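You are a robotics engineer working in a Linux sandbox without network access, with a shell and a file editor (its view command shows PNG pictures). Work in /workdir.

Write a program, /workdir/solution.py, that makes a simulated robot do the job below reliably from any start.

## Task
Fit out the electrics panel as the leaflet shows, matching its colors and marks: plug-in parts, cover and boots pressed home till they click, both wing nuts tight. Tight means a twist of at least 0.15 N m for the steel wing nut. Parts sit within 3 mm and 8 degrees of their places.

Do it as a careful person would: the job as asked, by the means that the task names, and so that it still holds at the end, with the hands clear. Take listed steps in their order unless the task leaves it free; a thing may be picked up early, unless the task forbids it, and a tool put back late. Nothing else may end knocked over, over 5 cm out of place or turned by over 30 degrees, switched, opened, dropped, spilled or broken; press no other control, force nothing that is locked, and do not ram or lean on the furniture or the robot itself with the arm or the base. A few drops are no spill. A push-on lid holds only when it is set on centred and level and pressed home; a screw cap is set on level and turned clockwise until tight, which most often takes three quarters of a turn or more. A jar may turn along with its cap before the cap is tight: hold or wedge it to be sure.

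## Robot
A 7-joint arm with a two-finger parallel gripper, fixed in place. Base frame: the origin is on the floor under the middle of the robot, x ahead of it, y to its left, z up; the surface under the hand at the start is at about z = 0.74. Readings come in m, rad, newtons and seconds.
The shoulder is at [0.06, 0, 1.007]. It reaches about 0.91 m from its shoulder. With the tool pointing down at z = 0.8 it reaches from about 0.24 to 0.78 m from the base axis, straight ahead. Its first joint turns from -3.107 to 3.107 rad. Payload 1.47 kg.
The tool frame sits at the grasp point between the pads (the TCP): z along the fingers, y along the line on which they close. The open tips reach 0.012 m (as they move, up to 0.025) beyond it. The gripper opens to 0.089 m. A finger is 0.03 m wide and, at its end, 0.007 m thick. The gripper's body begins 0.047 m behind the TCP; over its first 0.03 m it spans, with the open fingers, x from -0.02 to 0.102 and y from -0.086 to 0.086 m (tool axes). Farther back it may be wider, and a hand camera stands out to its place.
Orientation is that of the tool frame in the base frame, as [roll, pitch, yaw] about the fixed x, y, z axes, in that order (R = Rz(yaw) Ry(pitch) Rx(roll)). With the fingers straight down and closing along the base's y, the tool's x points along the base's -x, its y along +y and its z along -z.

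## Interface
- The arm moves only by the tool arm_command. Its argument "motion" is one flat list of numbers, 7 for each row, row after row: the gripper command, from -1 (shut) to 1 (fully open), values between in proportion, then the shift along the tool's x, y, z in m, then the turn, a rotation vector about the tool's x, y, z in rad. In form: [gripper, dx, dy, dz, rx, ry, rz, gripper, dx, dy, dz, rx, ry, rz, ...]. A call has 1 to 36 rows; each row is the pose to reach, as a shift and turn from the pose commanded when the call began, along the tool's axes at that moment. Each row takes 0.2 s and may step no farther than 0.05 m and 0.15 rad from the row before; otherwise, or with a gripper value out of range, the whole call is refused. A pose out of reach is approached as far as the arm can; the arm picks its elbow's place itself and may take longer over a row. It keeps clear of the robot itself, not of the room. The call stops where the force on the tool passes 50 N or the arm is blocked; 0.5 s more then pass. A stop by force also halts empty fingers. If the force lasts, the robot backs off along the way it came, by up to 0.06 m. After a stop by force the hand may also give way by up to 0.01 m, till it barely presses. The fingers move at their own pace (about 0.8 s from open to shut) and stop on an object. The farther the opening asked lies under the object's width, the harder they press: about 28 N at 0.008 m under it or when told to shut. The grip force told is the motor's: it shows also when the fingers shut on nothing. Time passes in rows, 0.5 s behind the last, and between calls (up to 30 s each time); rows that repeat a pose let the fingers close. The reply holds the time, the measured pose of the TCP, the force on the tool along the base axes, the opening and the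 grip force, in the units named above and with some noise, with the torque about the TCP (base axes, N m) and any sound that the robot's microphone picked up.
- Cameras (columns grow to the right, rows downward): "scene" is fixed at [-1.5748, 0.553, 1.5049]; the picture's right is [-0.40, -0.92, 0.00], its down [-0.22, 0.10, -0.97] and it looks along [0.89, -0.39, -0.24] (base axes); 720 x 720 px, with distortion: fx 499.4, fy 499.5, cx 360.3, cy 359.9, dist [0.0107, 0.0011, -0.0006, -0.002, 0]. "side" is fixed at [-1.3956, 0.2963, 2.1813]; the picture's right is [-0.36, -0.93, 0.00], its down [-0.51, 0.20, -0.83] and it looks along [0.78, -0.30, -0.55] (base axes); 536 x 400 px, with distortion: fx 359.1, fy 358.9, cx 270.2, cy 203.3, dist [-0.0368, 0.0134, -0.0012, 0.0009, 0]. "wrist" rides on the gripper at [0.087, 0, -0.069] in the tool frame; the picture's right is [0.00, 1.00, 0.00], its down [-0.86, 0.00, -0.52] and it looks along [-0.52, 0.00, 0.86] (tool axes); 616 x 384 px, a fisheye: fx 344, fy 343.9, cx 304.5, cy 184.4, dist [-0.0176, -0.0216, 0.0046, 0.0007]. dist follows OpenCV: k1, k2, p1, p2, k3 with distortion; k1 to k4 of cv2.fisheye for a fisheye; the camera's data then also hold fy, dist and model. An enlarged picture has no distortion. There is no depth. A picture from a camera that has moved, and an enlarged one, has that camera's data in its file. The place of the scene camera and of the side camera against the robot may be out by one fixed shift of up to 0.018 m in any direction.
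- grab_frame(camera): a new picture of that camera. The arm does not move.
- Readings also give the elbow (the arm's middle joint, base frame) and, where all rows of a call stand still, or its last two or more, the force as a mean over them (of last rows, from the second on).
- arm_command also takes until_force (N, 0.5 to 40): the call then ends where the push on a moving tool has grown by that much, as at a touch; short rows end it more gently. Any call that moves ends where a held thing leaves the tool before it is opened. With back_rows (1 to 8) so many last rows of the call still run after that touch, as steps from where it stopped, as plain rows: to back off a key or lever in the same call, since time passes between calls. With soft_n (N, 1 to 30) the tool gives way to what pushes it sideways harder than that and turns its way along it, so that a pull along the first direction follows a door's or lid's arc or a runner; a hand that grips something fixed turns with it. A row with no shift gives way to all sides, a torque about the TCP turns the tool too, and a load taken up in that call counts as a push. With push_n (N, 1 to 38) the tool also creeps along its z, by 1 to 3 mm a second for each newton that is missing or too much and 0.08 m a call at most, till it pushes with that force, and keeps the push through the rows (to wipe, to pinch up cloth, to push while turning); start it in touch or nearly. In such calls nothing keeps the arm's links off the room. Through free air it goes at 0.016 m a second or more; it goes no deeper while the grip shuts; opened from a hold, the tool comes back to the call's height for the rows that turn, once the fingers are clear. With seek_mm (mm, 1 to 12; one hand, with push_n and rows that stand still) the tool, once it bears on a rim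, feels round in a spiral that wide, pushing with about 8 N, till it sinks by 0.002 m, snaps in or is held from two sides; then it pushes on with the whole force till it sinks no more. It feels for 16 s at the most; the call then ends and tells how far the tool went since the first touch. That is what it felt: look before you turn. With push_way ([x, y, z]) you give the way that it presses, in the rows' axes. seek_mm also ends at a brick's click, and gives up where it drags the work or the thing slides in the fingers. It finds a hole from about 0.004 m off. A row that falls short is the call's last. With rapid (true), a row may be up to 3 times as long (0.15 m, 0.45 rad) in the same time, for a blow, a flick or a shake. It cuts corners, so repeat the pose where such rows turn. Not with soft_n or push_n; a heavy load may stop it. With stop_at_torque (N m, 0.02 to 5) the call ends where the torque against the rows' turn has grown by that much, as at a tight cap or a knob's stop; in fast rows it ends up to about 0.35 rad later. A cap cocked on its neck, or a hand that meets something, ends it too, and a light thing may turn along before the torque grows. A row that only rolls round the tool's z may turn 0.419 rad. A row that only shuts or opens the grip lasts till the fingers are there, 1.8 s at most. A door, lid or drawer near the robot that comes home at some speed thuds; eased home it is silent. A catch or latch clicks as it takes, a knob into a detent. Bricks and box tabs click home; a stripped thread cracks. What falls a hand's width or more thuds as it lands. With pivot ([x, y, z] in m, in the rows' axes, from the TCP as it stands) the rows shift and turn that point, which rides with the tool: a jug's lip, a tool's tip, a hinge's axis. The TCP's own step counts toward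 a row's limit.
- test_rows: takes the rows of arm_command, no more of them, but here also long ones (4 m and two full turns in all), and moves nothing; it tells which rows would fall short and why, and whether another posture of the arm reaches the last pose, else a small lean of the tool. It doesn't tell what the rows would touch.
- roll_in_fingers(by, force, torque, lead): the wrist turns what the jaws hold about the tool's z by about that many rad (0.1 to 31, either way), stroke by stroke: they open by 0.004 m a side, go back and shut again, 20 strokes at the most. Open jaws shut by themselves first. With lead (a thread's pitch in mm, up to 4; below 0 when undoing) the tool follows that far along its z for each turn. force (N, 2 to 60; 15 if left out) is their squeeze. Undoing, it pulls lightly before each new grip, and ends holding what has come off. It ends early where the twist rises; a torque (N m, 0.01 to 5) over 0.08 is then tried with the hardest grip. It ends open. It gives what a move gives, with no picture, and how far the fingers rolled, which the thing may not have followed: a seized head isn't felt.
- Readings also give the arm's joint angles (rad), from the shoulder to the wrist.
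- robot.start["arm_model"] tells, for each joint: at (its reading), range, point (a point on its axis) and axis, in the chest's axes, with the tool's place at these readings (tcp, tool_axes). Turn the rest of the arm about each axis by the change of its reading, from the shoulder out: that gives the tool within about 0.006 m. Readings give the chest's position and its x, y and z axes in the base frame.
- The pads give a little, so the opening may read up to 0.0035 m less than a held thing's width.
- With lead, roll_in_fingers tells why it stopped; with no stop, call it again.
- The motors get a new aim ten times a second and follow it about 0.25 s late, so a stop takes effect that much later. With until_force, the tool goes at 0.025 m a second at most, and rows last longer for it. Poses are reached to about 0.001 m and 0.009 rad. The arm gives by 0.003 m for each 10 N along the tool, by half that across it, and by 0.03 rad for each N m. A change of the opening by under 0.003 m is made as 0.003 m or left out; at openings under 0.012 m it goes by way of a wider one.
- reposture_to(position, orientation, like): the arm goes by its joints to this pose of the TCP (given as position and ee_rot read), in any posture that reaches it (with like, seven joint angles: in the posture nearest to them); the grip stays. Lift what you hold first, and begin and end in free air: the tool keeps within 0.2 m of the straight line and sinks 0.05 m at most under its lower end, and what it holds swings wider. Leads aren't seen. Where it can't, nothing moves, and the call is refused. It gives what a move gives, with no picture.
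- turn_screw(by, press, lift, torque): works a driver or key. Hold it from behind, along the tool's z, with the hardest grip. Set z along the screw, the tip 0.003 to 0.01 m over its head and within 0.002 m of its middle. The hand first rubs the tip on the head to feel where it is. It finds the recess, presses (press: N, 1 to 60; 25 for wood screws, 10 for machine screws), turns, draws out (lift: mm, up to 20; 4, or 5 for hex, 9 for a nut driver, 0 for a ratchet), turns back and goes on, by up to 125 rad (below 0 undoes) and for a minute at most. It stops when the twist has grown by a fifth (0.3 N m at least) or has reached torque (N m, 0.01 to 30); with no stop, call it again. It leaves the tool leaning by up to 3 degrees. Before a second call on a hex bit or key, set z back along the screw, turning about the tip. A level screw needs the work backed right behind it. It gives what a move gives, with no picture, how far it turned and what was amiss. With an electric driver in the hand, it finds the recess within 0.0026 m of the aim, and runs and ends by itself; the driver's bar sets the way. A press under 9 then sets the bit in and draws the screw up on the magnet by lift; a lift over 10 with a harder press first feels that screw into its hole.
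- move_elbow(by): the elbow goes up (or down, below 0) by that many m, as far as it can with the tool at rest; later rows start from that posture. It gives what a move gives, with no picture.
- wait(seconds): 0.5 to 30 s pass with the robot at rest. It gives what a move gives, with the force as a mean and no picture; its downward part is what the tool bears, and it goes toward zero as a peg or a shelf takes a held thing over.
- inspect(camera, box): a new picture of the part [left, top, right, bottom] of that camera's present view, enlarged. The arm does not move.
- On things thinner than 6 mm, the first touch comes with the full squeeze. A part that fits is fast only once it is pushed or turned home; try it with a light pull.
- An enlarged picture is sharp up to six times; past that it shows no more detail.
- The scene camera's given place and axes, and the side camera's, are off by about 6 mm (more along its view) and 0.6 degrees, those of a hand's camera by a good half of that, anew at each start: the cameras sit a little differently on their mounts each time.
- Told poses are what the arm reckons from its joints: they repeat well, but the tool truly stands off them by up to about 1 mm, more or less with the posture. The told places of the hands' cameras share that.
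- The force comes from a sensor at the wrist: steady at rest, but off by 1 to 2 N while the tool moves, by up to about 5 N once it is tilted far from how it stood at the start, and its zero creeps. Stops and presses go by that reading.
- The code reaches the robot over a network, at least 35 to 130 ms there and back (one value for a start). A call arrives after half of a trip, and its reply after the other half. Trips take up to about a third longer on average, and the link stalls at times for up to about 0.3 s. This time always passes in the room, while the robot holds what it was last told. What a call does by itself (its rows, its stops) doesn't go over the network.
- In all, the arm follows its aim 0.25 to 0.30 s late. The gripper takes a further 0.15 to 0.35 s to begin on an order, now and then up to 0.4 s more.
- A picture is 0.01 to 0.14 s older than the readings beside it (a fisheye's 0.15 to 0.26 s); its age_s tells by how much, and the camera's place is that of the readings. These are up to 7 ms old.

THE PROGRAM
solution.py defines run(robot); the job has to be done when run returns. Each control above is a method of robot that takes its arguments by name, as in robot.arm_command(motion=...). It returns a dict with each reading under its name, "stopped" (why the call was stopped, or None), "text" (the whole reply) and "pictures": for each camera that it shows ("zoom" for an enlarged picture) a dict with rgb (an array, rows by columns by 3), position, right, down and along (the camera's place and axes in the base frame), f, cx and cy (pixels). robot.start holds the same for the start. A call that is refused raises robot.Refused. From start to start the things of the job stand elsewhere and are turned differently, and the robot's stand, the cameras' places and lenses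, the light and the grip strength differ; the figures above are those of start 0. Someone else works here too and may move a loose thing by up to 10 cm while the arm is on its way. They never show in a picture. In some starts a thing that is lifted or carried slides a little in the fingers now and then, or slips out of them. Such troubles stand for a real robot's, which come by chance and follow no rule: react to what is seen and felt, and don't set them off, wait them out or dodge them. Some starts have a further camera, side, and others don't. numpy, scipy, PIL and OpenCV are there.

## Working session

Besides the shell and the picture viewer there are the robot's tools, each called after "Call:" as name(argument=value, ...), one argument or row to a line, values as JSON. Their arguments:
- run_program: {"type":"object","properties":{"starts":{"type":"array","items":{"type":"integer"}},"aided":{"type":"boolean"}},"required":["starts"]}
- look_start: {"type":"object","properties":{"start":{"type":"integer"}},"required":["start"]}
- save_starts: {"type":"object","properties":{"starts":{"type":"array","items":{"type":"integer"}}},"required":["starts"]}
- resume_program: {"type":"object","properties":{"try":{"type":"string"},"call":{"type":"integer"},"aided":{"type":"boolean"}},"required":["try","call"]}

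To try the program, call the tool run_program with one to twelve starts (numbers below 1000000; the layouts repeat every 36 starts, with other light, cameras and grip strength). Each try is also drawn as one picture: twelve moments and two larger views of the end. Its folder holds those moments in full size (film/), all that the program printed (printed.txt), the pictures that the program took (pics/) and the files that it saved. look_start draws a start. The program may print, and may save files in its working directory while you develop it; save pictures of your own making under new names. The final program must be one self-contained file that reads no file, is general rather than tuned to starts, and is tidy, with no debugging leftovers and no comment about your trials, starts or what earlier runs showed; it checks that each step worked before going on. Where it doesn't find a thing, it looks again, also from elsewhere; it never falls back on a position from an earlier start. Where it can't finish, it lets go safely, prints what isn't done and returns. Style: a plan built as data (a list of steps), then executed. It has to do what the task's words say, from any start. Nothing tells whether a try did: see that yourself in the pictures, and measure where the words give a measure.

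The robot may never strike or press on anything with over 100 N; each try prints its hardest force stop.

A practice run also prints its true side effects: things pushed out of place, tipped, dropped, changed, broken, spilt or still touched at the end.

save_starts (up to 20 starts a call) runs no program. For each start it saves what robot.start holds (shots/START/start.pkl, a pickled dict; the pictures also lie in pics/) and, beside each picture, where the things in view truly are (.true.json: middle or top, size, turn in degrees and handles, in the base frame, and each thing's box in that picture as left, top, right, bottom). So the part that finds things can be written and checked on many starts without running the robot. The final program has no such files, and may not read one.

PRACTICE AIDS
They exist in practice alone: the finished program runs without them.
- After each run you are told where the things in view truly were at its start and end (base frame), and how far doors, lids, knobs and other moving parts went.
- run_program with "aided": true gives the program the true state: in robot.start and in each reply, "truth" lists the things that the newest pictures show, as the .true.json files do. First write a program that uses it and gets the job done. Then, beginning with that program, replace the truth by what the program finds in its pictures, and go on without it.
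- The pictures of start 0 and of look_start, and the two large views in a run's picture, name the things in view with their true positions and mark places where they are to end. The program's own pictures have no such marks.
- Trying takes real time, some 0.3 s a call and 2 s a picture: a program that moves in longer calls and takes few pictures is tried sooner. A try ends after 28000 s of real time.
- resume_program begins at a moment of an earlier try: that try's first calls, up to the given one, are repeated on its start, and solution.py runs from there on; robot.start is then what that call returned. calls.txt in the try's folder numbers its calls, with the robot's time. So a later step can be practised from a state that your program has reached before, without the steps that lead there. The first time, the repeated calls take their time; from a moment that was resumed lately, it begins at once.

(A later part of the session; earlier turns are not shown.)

```bash
cd /workdir; grep -n -A12 "take(black boot)" runs/048_start65/log.txt | cut -c1-200 | head -30;  grep -A22 "take(cover)" runs/048_start66/log.txt | cut -c1-200 | head -16; grep -B5 "take TROUBLE" runs/048_start60/log.txt runs/048_start59/log.txt -h | cut -c1-170; ls runs/048_start65/v0* | grep jpg | sed -n '18,26p'; ls runs/048_start66/v0* | grep jpg | tail -4
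```

```text
56:take(black boot) -> None pick L0 cpu0.1
57-   #67 t121 arm4  p[132.2 160.  179. ] F[-0.2  0.1  0.4] M[-0.01 -0.03  0.01] g15.6  
58-   #68 t124 rep  p[-141.   320.5  178.5] F[ 0.  -0.2  0.2] M[0.03 0.   0.01] g6.8 the held thing left the tool heard: thud
59-   #69 t126 arm5  p[-139.5  319.7   44.4] F[-0.1  0.   0.7] M[0.   0.   0.02] g6.8  
60-bring TROUBLE the black boot is not in the fingers
61-PRINT trying again: the black boot is not in the fingers
62-   #70 t127 arm3  p[-140.2  319.4   79.1] F[0.2 0.1 0.3] M[-0.02  0.02  0.01] g6.8  
63-recover() -> None  cpu0.0
64-   #71 t128 arm2  p[-140.3  318.7  128.7] F[0.3 0.4 0.2] M[-0.08  0.05  0.01] g6.8  
65-   #72 t130 rep  p[142.1 163.4 133.3] F[-0.1 -0.2  0.1] M[ 0.02 -0.03  0.01] g6.8  
66-   #75 t134 rep  p[127.6 169.  133.4] F[-0.2  0.2  0.6] M[-0.02 -0.01  0.03] g6.8  
67-examine(black boot) -> 0.00 p[133.4 160.5   0.3] r[ 0.  -0.1 -1.4] TRUE[-296.4  156.1    0.1] tilt130 cpu0.4
68-   #78 t139 rep  p[-112.8  309.   359.2] F[-0.1 -0.1  0.3] M[0.   0.01 0.01] g6.8  
take(cover) -> None pick L20u cpu0.2
   #190 t331 arm9  p[ 139.  -267.5  317.5] F[-0.3 -0.2 -1.4] M[ 0.07 -0.04  0.  ] g34.1  
   #191 t333 rep  p[ 75.1 397.  319.9] F[-0.2 -0.2 -0.8] M[0.07 0.   0.01] g34.1  
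   #192 t336 arm10  p[ 76.8 396.8  46.3] F[ 0.1 -0.1 -0.7] M[0.06 0.04 0.02] g34.1  
bring() -> p[ 80.  400.    0.9] r[ -0.1  -0.  134.9] in-hand change p[0.9 0.1 1.8] r[0.  6.  0.1]  cpu0.3
   #195 t338 arm2  p[ 78.8 397.6  41.4] F[-0.5 -0.9  3.4] M[ 0.34 -0.05  0.03] g34.1  
   #196 t339 arm4 {'until_force': 3} p[ 78.5 397.4  40.9] F[-0.3 -0.3 -0.2] M[0.07 0.   0.01] g34.1 stopped in row 4: FORCE 
lower() -> 6.53  cpu0.0
Traceback (most recent call last):
  File "solution.py", line 2193, in run
    try: script(j)
         ~~~~~~^^^
  File "solution.py", line 2215, in script
    b.locate(t); m=j.planner.aside(t); h.relocate(t,m)
                                       ~~~~~~~~~~^^^^^
  File "solution.py", line 1789, in relocate
   #155 t271 arm2  p[-34.4  51.4 137.5] F[ 0.3 -0.1  0.3] M[ 0.01  0.05 -0.01] g28.1  
take TROUBLE something is in the way of the fingers at the blue fuse
--
aside(white fuse) -> move 2.1 w19 -> L0 p[  -0.  -422.9    1.3] r[ 89.8   0.1 179.9]  cpu1.3
   #120 t202 arm2  p[-85.6   9.6 138. ] F[ 0.3 -0.2 -0.2] M[ 0.02  0.04 -0.02] g27.5  
   #121 t205 rep  p[-98.6  13.5  67.3] F[-0.2 -0.4 -0.1] M[ 0.05 -0.03  0.01] g27.5  
   #124 t207 arm1  p[-98.1  12.7  59.3] F[-0.1 -0.6  0.3] M[ 0.08 -0.02  0.  ] g27.5  
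   #125 t209 arm6 {'until_force': 6} p[-97.7  12.1  42.3] F[-1.2 -0.4  2.2] M[ 0.01 -0.04 -0.01] g27.5 stopped in row 6: FORCE 
take TROUBLE something is in the way of the fingers at the white fuse
--
examine(white fuse) -> 0.70 p[-96.4   7.8   9. ] r[90.1 -0.1 19.8] TRUE[-0.1  0.2 -0.3] tilt90 cpu0.3
aside(white fuse) -> move 2.2 w19 -> L0 p[  -0.  -422.9    1.3] r[ 89.8   0.1 179.9]  cpu1.2
   #133 t220 rep  p[-98.2  13.4  67.4] F[ 0.1 -0.6  0.2] M[0.08 0.01 0.01] g27.5  
   #136 t222 arm1  p[-98.1  11.8  58.8] F[ 0.2 -0.2 -0.1] M[0.02 0.02 0.01] g27.5  
   #137 t224 arm6 {'until_force': 6} p[-97.1  13.   42.4] F[-1.1 -0.6  1.1] M[ 0.03  0.   -0.01] g27.5 stopped in row 6: FORCE 
take TROUBLE something is in the way of the fingers at the white fuse
runs/048_start65/v0055.jpg
runs/048_start65/v0058.jpg
runs/048_start65/v0062.jpg
runs/048_start65/v0074.jpg
runs/048_start65/v0077.jpg
runs/048_start65/v0080.jpg
runs/048_start65/v0083.jpg
runs/048_start65/v0086.jpg
runs/048_start65/v0089.jpg
runs/048_start66/v0174.jpg
runs/048_start66/v0179.jpg
runs/048_start66/v0185.jpg
runs/048_start66/v0194.jpg
```

```bash
cd /workdir; wc -l src/*.py; cat src/10_geom.py src/20_models.py
```

```text
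   254 src/10_geom.py
   147 src/20_models.py
   119 src/25_kinds.py
   221 src/30_vision.py
   113 src/35_search.py
   261 src/40_arm.py
   316 src/50_bench.py
   209 src/55_planner.py
   204 src/60_hands.py
    84 src/65_wrench.py
   151 src/70_plan.py
  2079 total
import collections
import contextlib
import functools
import itertools

import cv2
import numpy as np
from scipy import ndimage
from scipy.spatial.transform import Rotation

X, Y, Z = np.eye(3)
DEG = np.pi / 180


# ---------------------------------------------------------------- geometry

def unit(v):
    v = np.asarray(v, float)
    return v / np.sqrt((v * v).sum(-1, keepdims=True) + 1e-24)


def cross(a, b):
    return a.take((1, 2, 0), -1) * b.take((2, 0, 1), -1) - a.take((2, 0, 1), -1) * b.take((1, 2, 0), -1)


def shift(*offset):
    T = np.eye(4)
    T[:3, 3] = np.ravel(offset)
    return T


def raised(T, height):
    return shift(height * Z) @ T


def spin(rotvec):
    T = np.eye(4)
    T[:3, :3] = cv2.Rodrigues(np.asarray(rotvec, float))[0]
    return T


def frame(x, z, origin=(0, 0, 0)):
    T = shift(origin)
    T[:3, :3] = np.column_stack([x, cross(z, x), z])
    return T


def inverse(T):
    out = np.eye(4)
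    out[:3, :3] = T[:3, :3].T
    out[:3, 3] = -T[:3, :3].T @ T[:3, 3]
    return out


def carry(T, points):
    return np.asarray(points, float) @ T[:3, :3].T + T[:3, 3]


def rotvec(R):
    return Rotation.from_matrix(R[:3, :3]).as_rotvec()


def apart(A, B):
    """Distance and angle between two poses."""
    return np.linalg.norm(A[:3, 3] - B[:3, 3]), np.linalg.norm(rotvec(A[:3, :3].T @ B[:3, :3]))


def heading(v):
    return np.arctan2(v[1], v[0])


def level(angle):
    return np.array([np.cos(angle), np.sin(angle), 0.0])


def rectangle(x, y, length, width):
    return np.array([(-1, -1), (1, -1), (1, 1), (-1, 1)]) * (length / 2, width / 2) + (x, y)


def clearance(first, second, moves=np.zeros((1, 3)), horizon=4.0):
    """The least gap between two sets of boxes (centres, axes, half sizes) for each move of the first set."""
    (ca, Ra, ha), (cb, Rb, hb) = first, second
    ea, eb = ((np.abs(R) * h[:, None]).sum(2) for R, h in ((Ra, ha), (Rb, hb)))
    middle, span = (moves.max(0) + moves.min(0)) / 2, np.ptp(moves, axis=0) / 2
    i, j = np.nonzero((np.abs(cb - ca[:, None] - middle) - ea[:, None] - eb - span < horizon).all(2))
    if not len(i):
        return np.full(len(moves), horizon)
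    A, B = Ra[i].transpose(0, 2, 1), Rb[j].transpose(0, 2, 1)
    crossed = unit(cross(A[:, :, None], B[:, None]).reshape(-1, 9, 3) + 1e-9)
    axes = np.concatenate([A, B, crossed], 1)
    reach = (np.abs(axes @ Ra[i]) * ha[i, None]).sum(2) + (np.abs(axes @ Rb[j]) * hb[j, None]).sum(2)
    offset = (axes * (cb[j] - ca[i])[:, None]).sum(2)
    return np.minimum((np.abs(offset[..., None] - axes @ moves.T) - reach[..., None]).max(1).min(0), horizon)


def moved(boxes, T, margin=0.0):
    centres, axes, halves = boxes
    return carry(T, centres), T[:3, :3] @ axes, halves + margin


def joined(sets):
    return tuple(np.concatenate(column) for column in zip(*sets))


class Shape:
    """A rigid thing made of convex prisms: its edges, painted faces and bounding boxes."""

    def __init__(self, step):
        self.step = step
        self.edges, self.spots, self.solids, self.cases, self.corners = [], [], [], [], []

    def _line(self, at, a, b, side, face, radius=0.0, kind=0, inset=0.8):
        length = np.linalg.norm(b - a)
        if length < 1.2:
            return
        inset = min(inset + radius * (kind == 0), length / 2)
        count = max(1, round((length - 2 * inset) / self.step))
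        along = (b - a) / length
        for s in inset + (np.arange(count) + 0.5) / count * (length - 2 * inset):
            axes = [at[:3, :3] @ v for v in (along, side, face)]
            self.edges.append([*carry(at, a + along * s), *np.ravel(axes), radius, kind])

    def _paint(self, at, corners, normal, paint):
        if paint is None:
            return
        middle = corners.mean(0)
        area = np.linalg.norm(cross(corners, np.roll(corners, -1, 0)).sum(0)) / 2
        points = [middle] + [middle + 0.62 * (c - middle) for c in corners[::1 + len(corners) // 7]]
        for point in points:
            self.spots.append((carry(at, point), at[:3, :3] @ normal, area ** 0.7 / len(points), paint))

    def prism(self, outline, low, high, paint=None, bevel=0.0, at=np.eye(4), radius=0.0, seen=True):
        outline = np.column_stack([outline, np.zeros(len(outline))])
        following = np.roll(outline, -1, 0)
        sides = unit(cross(following - outline, Z))
        for a, b, side, before in zip(outline, following, sides, np.roll(sides, 1, 0)):
            if not seen:
                break
            for z, face in ((high - bevel, Z), (low + bevel, -Z)):
                lift = z * Z - bevel * side
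                self._line(at, a + lift, b + lift, side, face, bevel, inset=0.0 if radius else 0.8)
            if not radius:
                corner = a - bevel * (side + before) / (1 + side @ before)
                self._line(at, corner + low * Z, corner + high * Z, side, before, bevel)
            wall = np.array([a + low * Z, b + low * Z, b + high * Z, a + high * Z])
            self._paint(at, wall, side, paint)
        if radius and seen:
            for kind in (1, -1):
                middle = outline.mean(0)
                self._line(at, middle + (low + bevel) * Z, middle + (high - bevel) * Z, Z, Z, radius, kind)
        self._paint(at, outline + high * Z, Z, paint)
        self._paint(at, outline + low * Z, -Z, paint)
        normals = np.vstack([sides, Z, -Z]) @ at[:3, :3].T
        offsets = np.r_[(sides * outline).sum(1), high, -low] + normals @ at[:3, 3]
        self.solids.append(np.column_stack([normals, offsets - 0.45 * bevel - 0.05]))
        points = np.vstack([outline + low * Z, outline + high * Z])
        self.corners.append(carry(at, points))
        least, most = points.min(0), points.max(0)
        self.cases.append((carry(at, (least + most) / 2), at[:3, :3], (most - least) / 2))
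        return self

    def box(self, x, y, length, width, low, high, paint=None, **options):
        return self.prism(rectangle(x, y, length, width), low, high, paint, **options)

    def cylinder(self, x, y, radius, low, high, paint=None, **options):
        count = 24 if radius > 6 else 12
        angles = np.arange(count) * 2 * np.pi / count
        outline = np.column_stack([np.cos(angles), np.sin(angles)]) * radius * (1 + 3 / count ** 2) + (x, y)
        return self.prism(outline, low, high, paint, radius=radius, **options)

    def cap(self, height):
        """Gives the last prism a chamfered top, which takes room but shows no edges of its own."""
        centre, axes, halves = self.cases.pop()
        self.cases.append((centre + height / 2 * Z, axes, halves + height / 2 * Z))
        return self

    def mark(self, outline, z, paint=None, at=np.eye(4)):
        outline = np.column_stack([outline, np.full(len(outline), z)])
        for a, b in zip(outline, np.roll(outline, -1, 0)):
            self._line(at, a, b, Z, Z, inset=0.3)
        low, high = np.sort(carry(at, [outline.min(0) - 0.5, outline.max(0) + 0.5]), axis=0)
        self.spots = [spot for spot in self.spots if (spot[0] < low).any() or (spot[0] > high).any()]
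        self._paint(at, outline + 0.1 * Z, Z, paint)
        return self

    def patch(self, outline, z, paint, at=np.eye(4)):
        self._paint(at, np.column_stack([outline, np.full(len(outline), z)]), Z, paint)
        return self

    def dots(self, points, z, paint, weight):
        self.spots += [(np.array([x, y, z]), Z, weight, paint) for x, y in points]
        return self

    def done(self):
        self.planes = np.vstack(self.solids)
        self.first_plane = np.cumsum([0] + [len(s) for s in self.solids[:-1]])
        self.edges = np.array(self.edges).reshape(-1, 14)
        self.hull = np.vstack(self.corners)
        self.middle = (self.hull.min(0) + self.hull.max(0)) / 2
        self.radius = np.linalg.norm(self.hull - self.middle, axis=1).max()
        self.cases = tuple(np.array(column) for column in zip(*self.cases))
        self.spots = tuple(np.array(column) for column in zip(*self.spots))
        return self

    def contains(self, T, points):
        outside = carry(inverse(T), points) @ self.planes[:, :3].T - self.planes[:, 3]
        return (np.maximum.reduceat(outside, self.first_plane, axis=1) < 0).any(1)

    def hides(self, T, points, eye):
        """Which points this shape, at pose T, hides from the eye."""
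        back = inverse(T)
        normals, offsets = self.planes[:, :3], self.planes[:, 3]
        start = carry(back, points) @ normals.T - offsets
        end = normals @ carry(back, eye) - offsets
        with np.errstate(divide='ignore', invalid='ignore'):
            crossing = start / (start - end)
        enter = np.where(start > 0, np.where(end < 0, crossing, 2.0), 0.0)
        leave = np.where((start <= 0) & (end > 0), crossing, 1.0)
        enter = np.maximum.reduceat(enter, self.first_plane, axis=1)
        return (enter < np.minimum.reduceat(leave, self.first_plane, axis=1)).any(1)

    def unhidden(self, T, points, eye, others):
        free = ~self.hides(T, points, eye)
        centres = np.array([pose[:3, :3] @ shape.middle + pose[:3, 3] for shape, pose in others]).reshape(-1, 3)
        gaps = np.linalg.norm(cross(centres - eye, unit(carry(T, self.middle) - eye)), axis=1) - self.radius
        for gap, (shape, pose) in zip(gaps, others):
            if gap < shape.radius:
                free &= ~shape.hides(pose, points, eye)
        return free

    def faces(self, T, eye, others=()):
        """Painted points that the eye sees, with their weights and paints."""
        point, normal, weight, paint = self.spots
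        facing = (normal * unit(carry(inverse(T), eye) - point)).sum(1)
        keep = np.flatnonzero(facing > 0.2)
        keep = keep[self.unhidden(T, carry(T, point + 0.2 * normal)[keep], eye, others)]
        return carry(T, point[keep]), (weight * facing)[keep], paint[keep]

    def outline(self, T, eye, others=()):
        """Points and directions of the edges that the eye sees, and which of them are silhouette."""
        edges = self.edges
        point, along, side, face = (edges[:, i:i + 3] for i in (0, 3, 6, 9))
        radius, kind = edges[:, 12:13], edges[:, 13]
        sight = unit(carry(inverse(T), eye) - point)
        front, top = (side * sight).sum(1) > 0.06, (face * sight).sum(1) > 0.06
        outward = unit(cross(along, sight))
        outward *= np.where(kind != 0, kind, np.sign((outward * (side + face)).sum(1)))[:, None]
        crease = front & top & (kind == 0)
        outward[crease] = unit(side + face)[crease]
        keep = front | top | (kind != 0)
        point = (point + radius * outward)[keep]
        probe = carry(T, point + 0.15 * outward[keep] + 0.3 * sight[keep])
        free = self.unhidden(T, probe, eye, others)
        return carry(T, point[free]), along[keep][free] @ T[:3, :3].T, ~crease[keep][free]


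# ---------------------------------------------------------------- the kit (mm)

DECK, RACK_TOP, RIB, ROD_TOP, CHAMFER = 26.0, 15.0, 15.0, 111.0, 0.9
FUSES = ('green', 'red', 'yellow', 'beige', 'blue', 'white')
ALONG_X, ALONG_Y = frame(X, -Y), frame(Y, X)
RELAY_BLADES = ((8, 0, ALONG_Y), (0, 8.4, ALONG_X), (0, -8.4, ALONG_X), (-8.4, 0, ALONG_X))
FLASHER_BLADES = ((-8, 0, ALONG_Y), (2, 8.4, ALONG_X), (2, -8.4, ALONG_X))
FUSE_BLADES = ((4.6, 0, ALONG_X), (-4.6, 0, ALONG_X))
WING = np.array([(5.5, 1.5), (10.1, 2.9), (15.9, 8.3), (16.8, 13.1), (14.4, 16.8), (10.4, 16.2), (5.7, 9)])


def panel_shape():
    s, rim = Shape(2.0).box(-0.5, 3, 200, 308, 0, 6, bevel=0.8), DECK - CHAMFER
    for x, y in ((0, 95), (0, 143), (80, 25), (-85, 25), (70, -132), (-45, -143)):
        s.patch(rectangle(x, y, 30, 24), 6, 'slate')
    s.box(58, -59, 54, 84, 6, rim).cap(CHAMFER).mark(rectangle(58, -59, 7.5, 41.5), rim)
    for k, (blades, paint) in enumerate([(RELAY_BLADES, 'blue')] * 3 + [(FLASHER_BLADES, 'white')]):
        s.box(-6, 11 - 45 * k, 34, 34, 6, rim).cap(CHAMFER).mark(rectangle(-21.4, 11 - 45 * k, 2.5, 22), rim + 0.3)
        s.patch(rectangle(-6, 11 - 45 * k, 34, 40), rim, paint)
        for x, y, way in blades:
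            s.mark(rectangle(x - 6, y + 11 - 45 * k, *((7.5, 2.3) if way is ALONG_X else (2.3, 7.5))), rim)
    s.box(-62, -59.5, 27.7, 117, 17, rim).cap(CHAMFER).box(-62, -59.5, 36, 125, 6, 17, bevel=0.5)
    for k, colour in enumerate(FUSES):
        s.mark(rectangle(-90.5, -12 - 19 * k, 16, 16), 6.1, colour).mark(rectangle(-62, -12 - 19 * k, 15.5, 2.1), rim)
    for side in (1, -1):
        s.box(side * 58.5, 95, 3, 66, 6, 21.5).cylinder(side * 70, 95, 3, 6, ROD_TOP, bevel=1.0)
        s.mark(rectangle(side * 44, 50, 16, 16), 6.1, 'red' if side > 0 else 'black')
        for y in (-140.7, 147):
            s.cylinder(-0.5 + side * 89, y, 5, 6, 8.5, bevel=1.2)
        for y in (63.5, 126.5):
            s.box(side * 43.5, y, 27, 3, 6, 21.5)
    return s.done()


def with_blades(s, blades, length, width):
    w, tip = width / 2, -length
    outline = np.array([(-w, 0), (-w, tip + 1.8), (1.4 - w, tip), (w - 1.4, tip), (w, tip + 1.8), (w, 0)])
    for x, y, way in blades:
        s.prism(outline, -0.42, 0.42, 'metal', at=shift(x, y, 0) @ way)
    return s.done()


def relay_shape():
    s = Shape(1.5).box(0, 0, 27.9, 27.9, 0, 25, 'black', bevel=1.0).mark(rectangle(-10, 0, 4, 22.2), 25.2, 'white')
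    return with_blades(s, RELAY_BLADES, 11, 6.4)


def flasher_shape():
    s = Shape(1.5).cylinder(0, 0, 15, 0, 30, 'orange', bevel=1.2).mark(rectangle(-8.7, 0, 4, 16), 30.2, 'black')
    return with_blades(s, FLASHER_BLADES, 11, 6.4)


def fuse_shape(colour):
    s = Shape(1.0).box(0, 0, 18.95, 5.06, 3, 12.3, colour, bevel=0.4).box(0, 0, 14.4, 4.2, 0, 3, colour)
    return with_blades(s, FUSE_BLADES, 6.6, 5.3)


def nut_shape():
    s = Shape(1.0).cylinder(0, 0, 6.5, 0, 9, 'metal', bevel=0.3)
    for angle in (0, np.pi):
        s.prism(WING, -1.45, 1.45, 'metal', at=spin(angle * Z) @ ALONG_X)
    return s.done()


def ignition_shape():
    letters = np.array([(2.5, 25), (-2.5, 25), (-2.7, 20.6), (3.4, 20), (3.2, 7.7), (0.5, 10.5), (3.5, 2.2), (3.5, -2.8),
                        (-2.5, -9.4), (-0.8, -14.4)])
    s = Shape(2.5).box(0, 0, 50, 78, 0, 20, 'blue', bevel=1.5).box(0, 0, 6, 40, -8, 0, seen=False)
    return s.dots(letters, 20, 'white', 7).dots(-letters, 20, 'blue', 7).done()


def battery_shape():
    s = Shape(2.5).box(0, 0, 111.6, 57.6, 0, 85, 'black', bevel=2.0)
    for side, paint in ((1, 'red'), (-1, None)):
        s.cylinder(side * 38, -18.8, 3.9, 85, 93, bevel=0.6).mark(rectangle(side * 19, -19, 15.2, 15.2), 85.1, paint)
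    return s.done()


def bar_shape():
    s = Shape(2.0).box(0, 0, 163.6, 17.8, 0, 6, 'metal')
    ring = 4.1 * np.array([level(a)[:2] for a in np.arange(12) * np.pi / 6])
    for side in (1, -1):
        s.mark(ring + (side * 70, 0), 6).mark(ring + (side * 70, 0), 0, at=spin(np.pi * X))
    return s.done()


def rack_shape():
    s = Shape(2.5).box(0, 0, 34, 184, 0, RACK_TOP - CHAMFER, 'white').cap(CHAMFER)
    for k in range(6):
        s.mark(rectangle(0, 30 * (k - 2.5), 15.5, 2.2), RACK_TOP - CHAMFER)
    return s.done()


def cradle_shape():
    s = Shape(2.5).box(0, 0, 40, 76, 0, 3, 'wood', bevel=0.3)
    for side in (1, -1):
        s.box(0, side * 31, 40, 10, 3, 13, 'wood', bevel=0.3)
    return s.done()


def rest_shape():
    s = Shape(9.0).box(-24, 0, 100, 170, 0, 3, seen=False)
    return s.box(0, 0, 44, 80, 3, RIB, seen=False).box(-66, 0, 8, 120, 3, RIB, seen=False).done()


def leaflet_shape():
    s = Shape(8.0).box(148, 0, 296, 430, -2, 2, at=shift(-96, 0, 0) @ spin(-63.3 * DEG * Y), seen=False)
    return s.box(135, 0, 270, 430, -2, 2, at=shift(96, 0, 0) @ spin(-102.5 * DEG * Y), seen=False).done()


def fingertip(gap):
    """How far the fingers reach beyond the tool centre point."""
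    return np.sqrt(55 ** 2 - (gap / 2 - 10) ** 2) - 30.7


@functools.lru_cache(maxsize=64)
def hand_shape(gap):
    s, tip = Shape(1.0), fingertip(gap)
    pad = np.array([(-13, 0), (13, 0), (15, 2), (15, 35.5), (13, 37.5), (-13, 37.5), (-15, 35.5), (-15, 2)])
    for side in (1, -1):
        s.prism(pad + (0, tip - 37.5), -1, 1, at=shift(0, side * (gap / 2 + 1), 0) @ ALONG_X)
        s.box(0, side * (gap / 2 + 4.6), 30, 5.2, tip - 38, tip)
        s.box(0, side * (gap / 2 + 10.6), 16.8, 6.8, tip - 45, tip - 11.5)
        s.box(0, side * (gap / 2 + 10), 31, 16, -50, tip - 38, seen=False)
        s.box(0, side * (gap / 2 + 31), 14, 32, -75, tip - 47, seen=False)
    for x, length, width, low, high in ((0, 42, 104, -80, -47), (0, 74, 100, -150, -80), (-40, 22, 36, -128, -80),
                                        (0, 86, 112, -180, -150), (0, 92, 92, -300, -180)):
        s.box(x, 0, length, width, low, high, seen=False)
    return s.done()


def camera_shape():
    at = shift(87, 0, -69) @ spin(-31.1 * DEG * Y)
    return Shape(9.0).box(0, 0, 24, 24, -12, 12, at=at).box(-38, 0, 60, 10, -12, 2, at=at @ spin(-6 * DEG * Y)).done()


@functools.lru_cache(maxsize=64)
def hand_boxes(gap):
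    """Boxes round the hand and its camera, with room to spare behind the fingers."""
    centres, axes, halves = joined([hand_shape(gap).cases, CAMERA.cases])
    return centres, axes, halves + 2.5 * (centres[:, 2:] < -45)


PANEL, CAMERA = panel_shape(), camera_shape()
SOCKET_ROW = Shape(9.0).box(-6, -56.5, 34, 169, 12, DECK).done()
```

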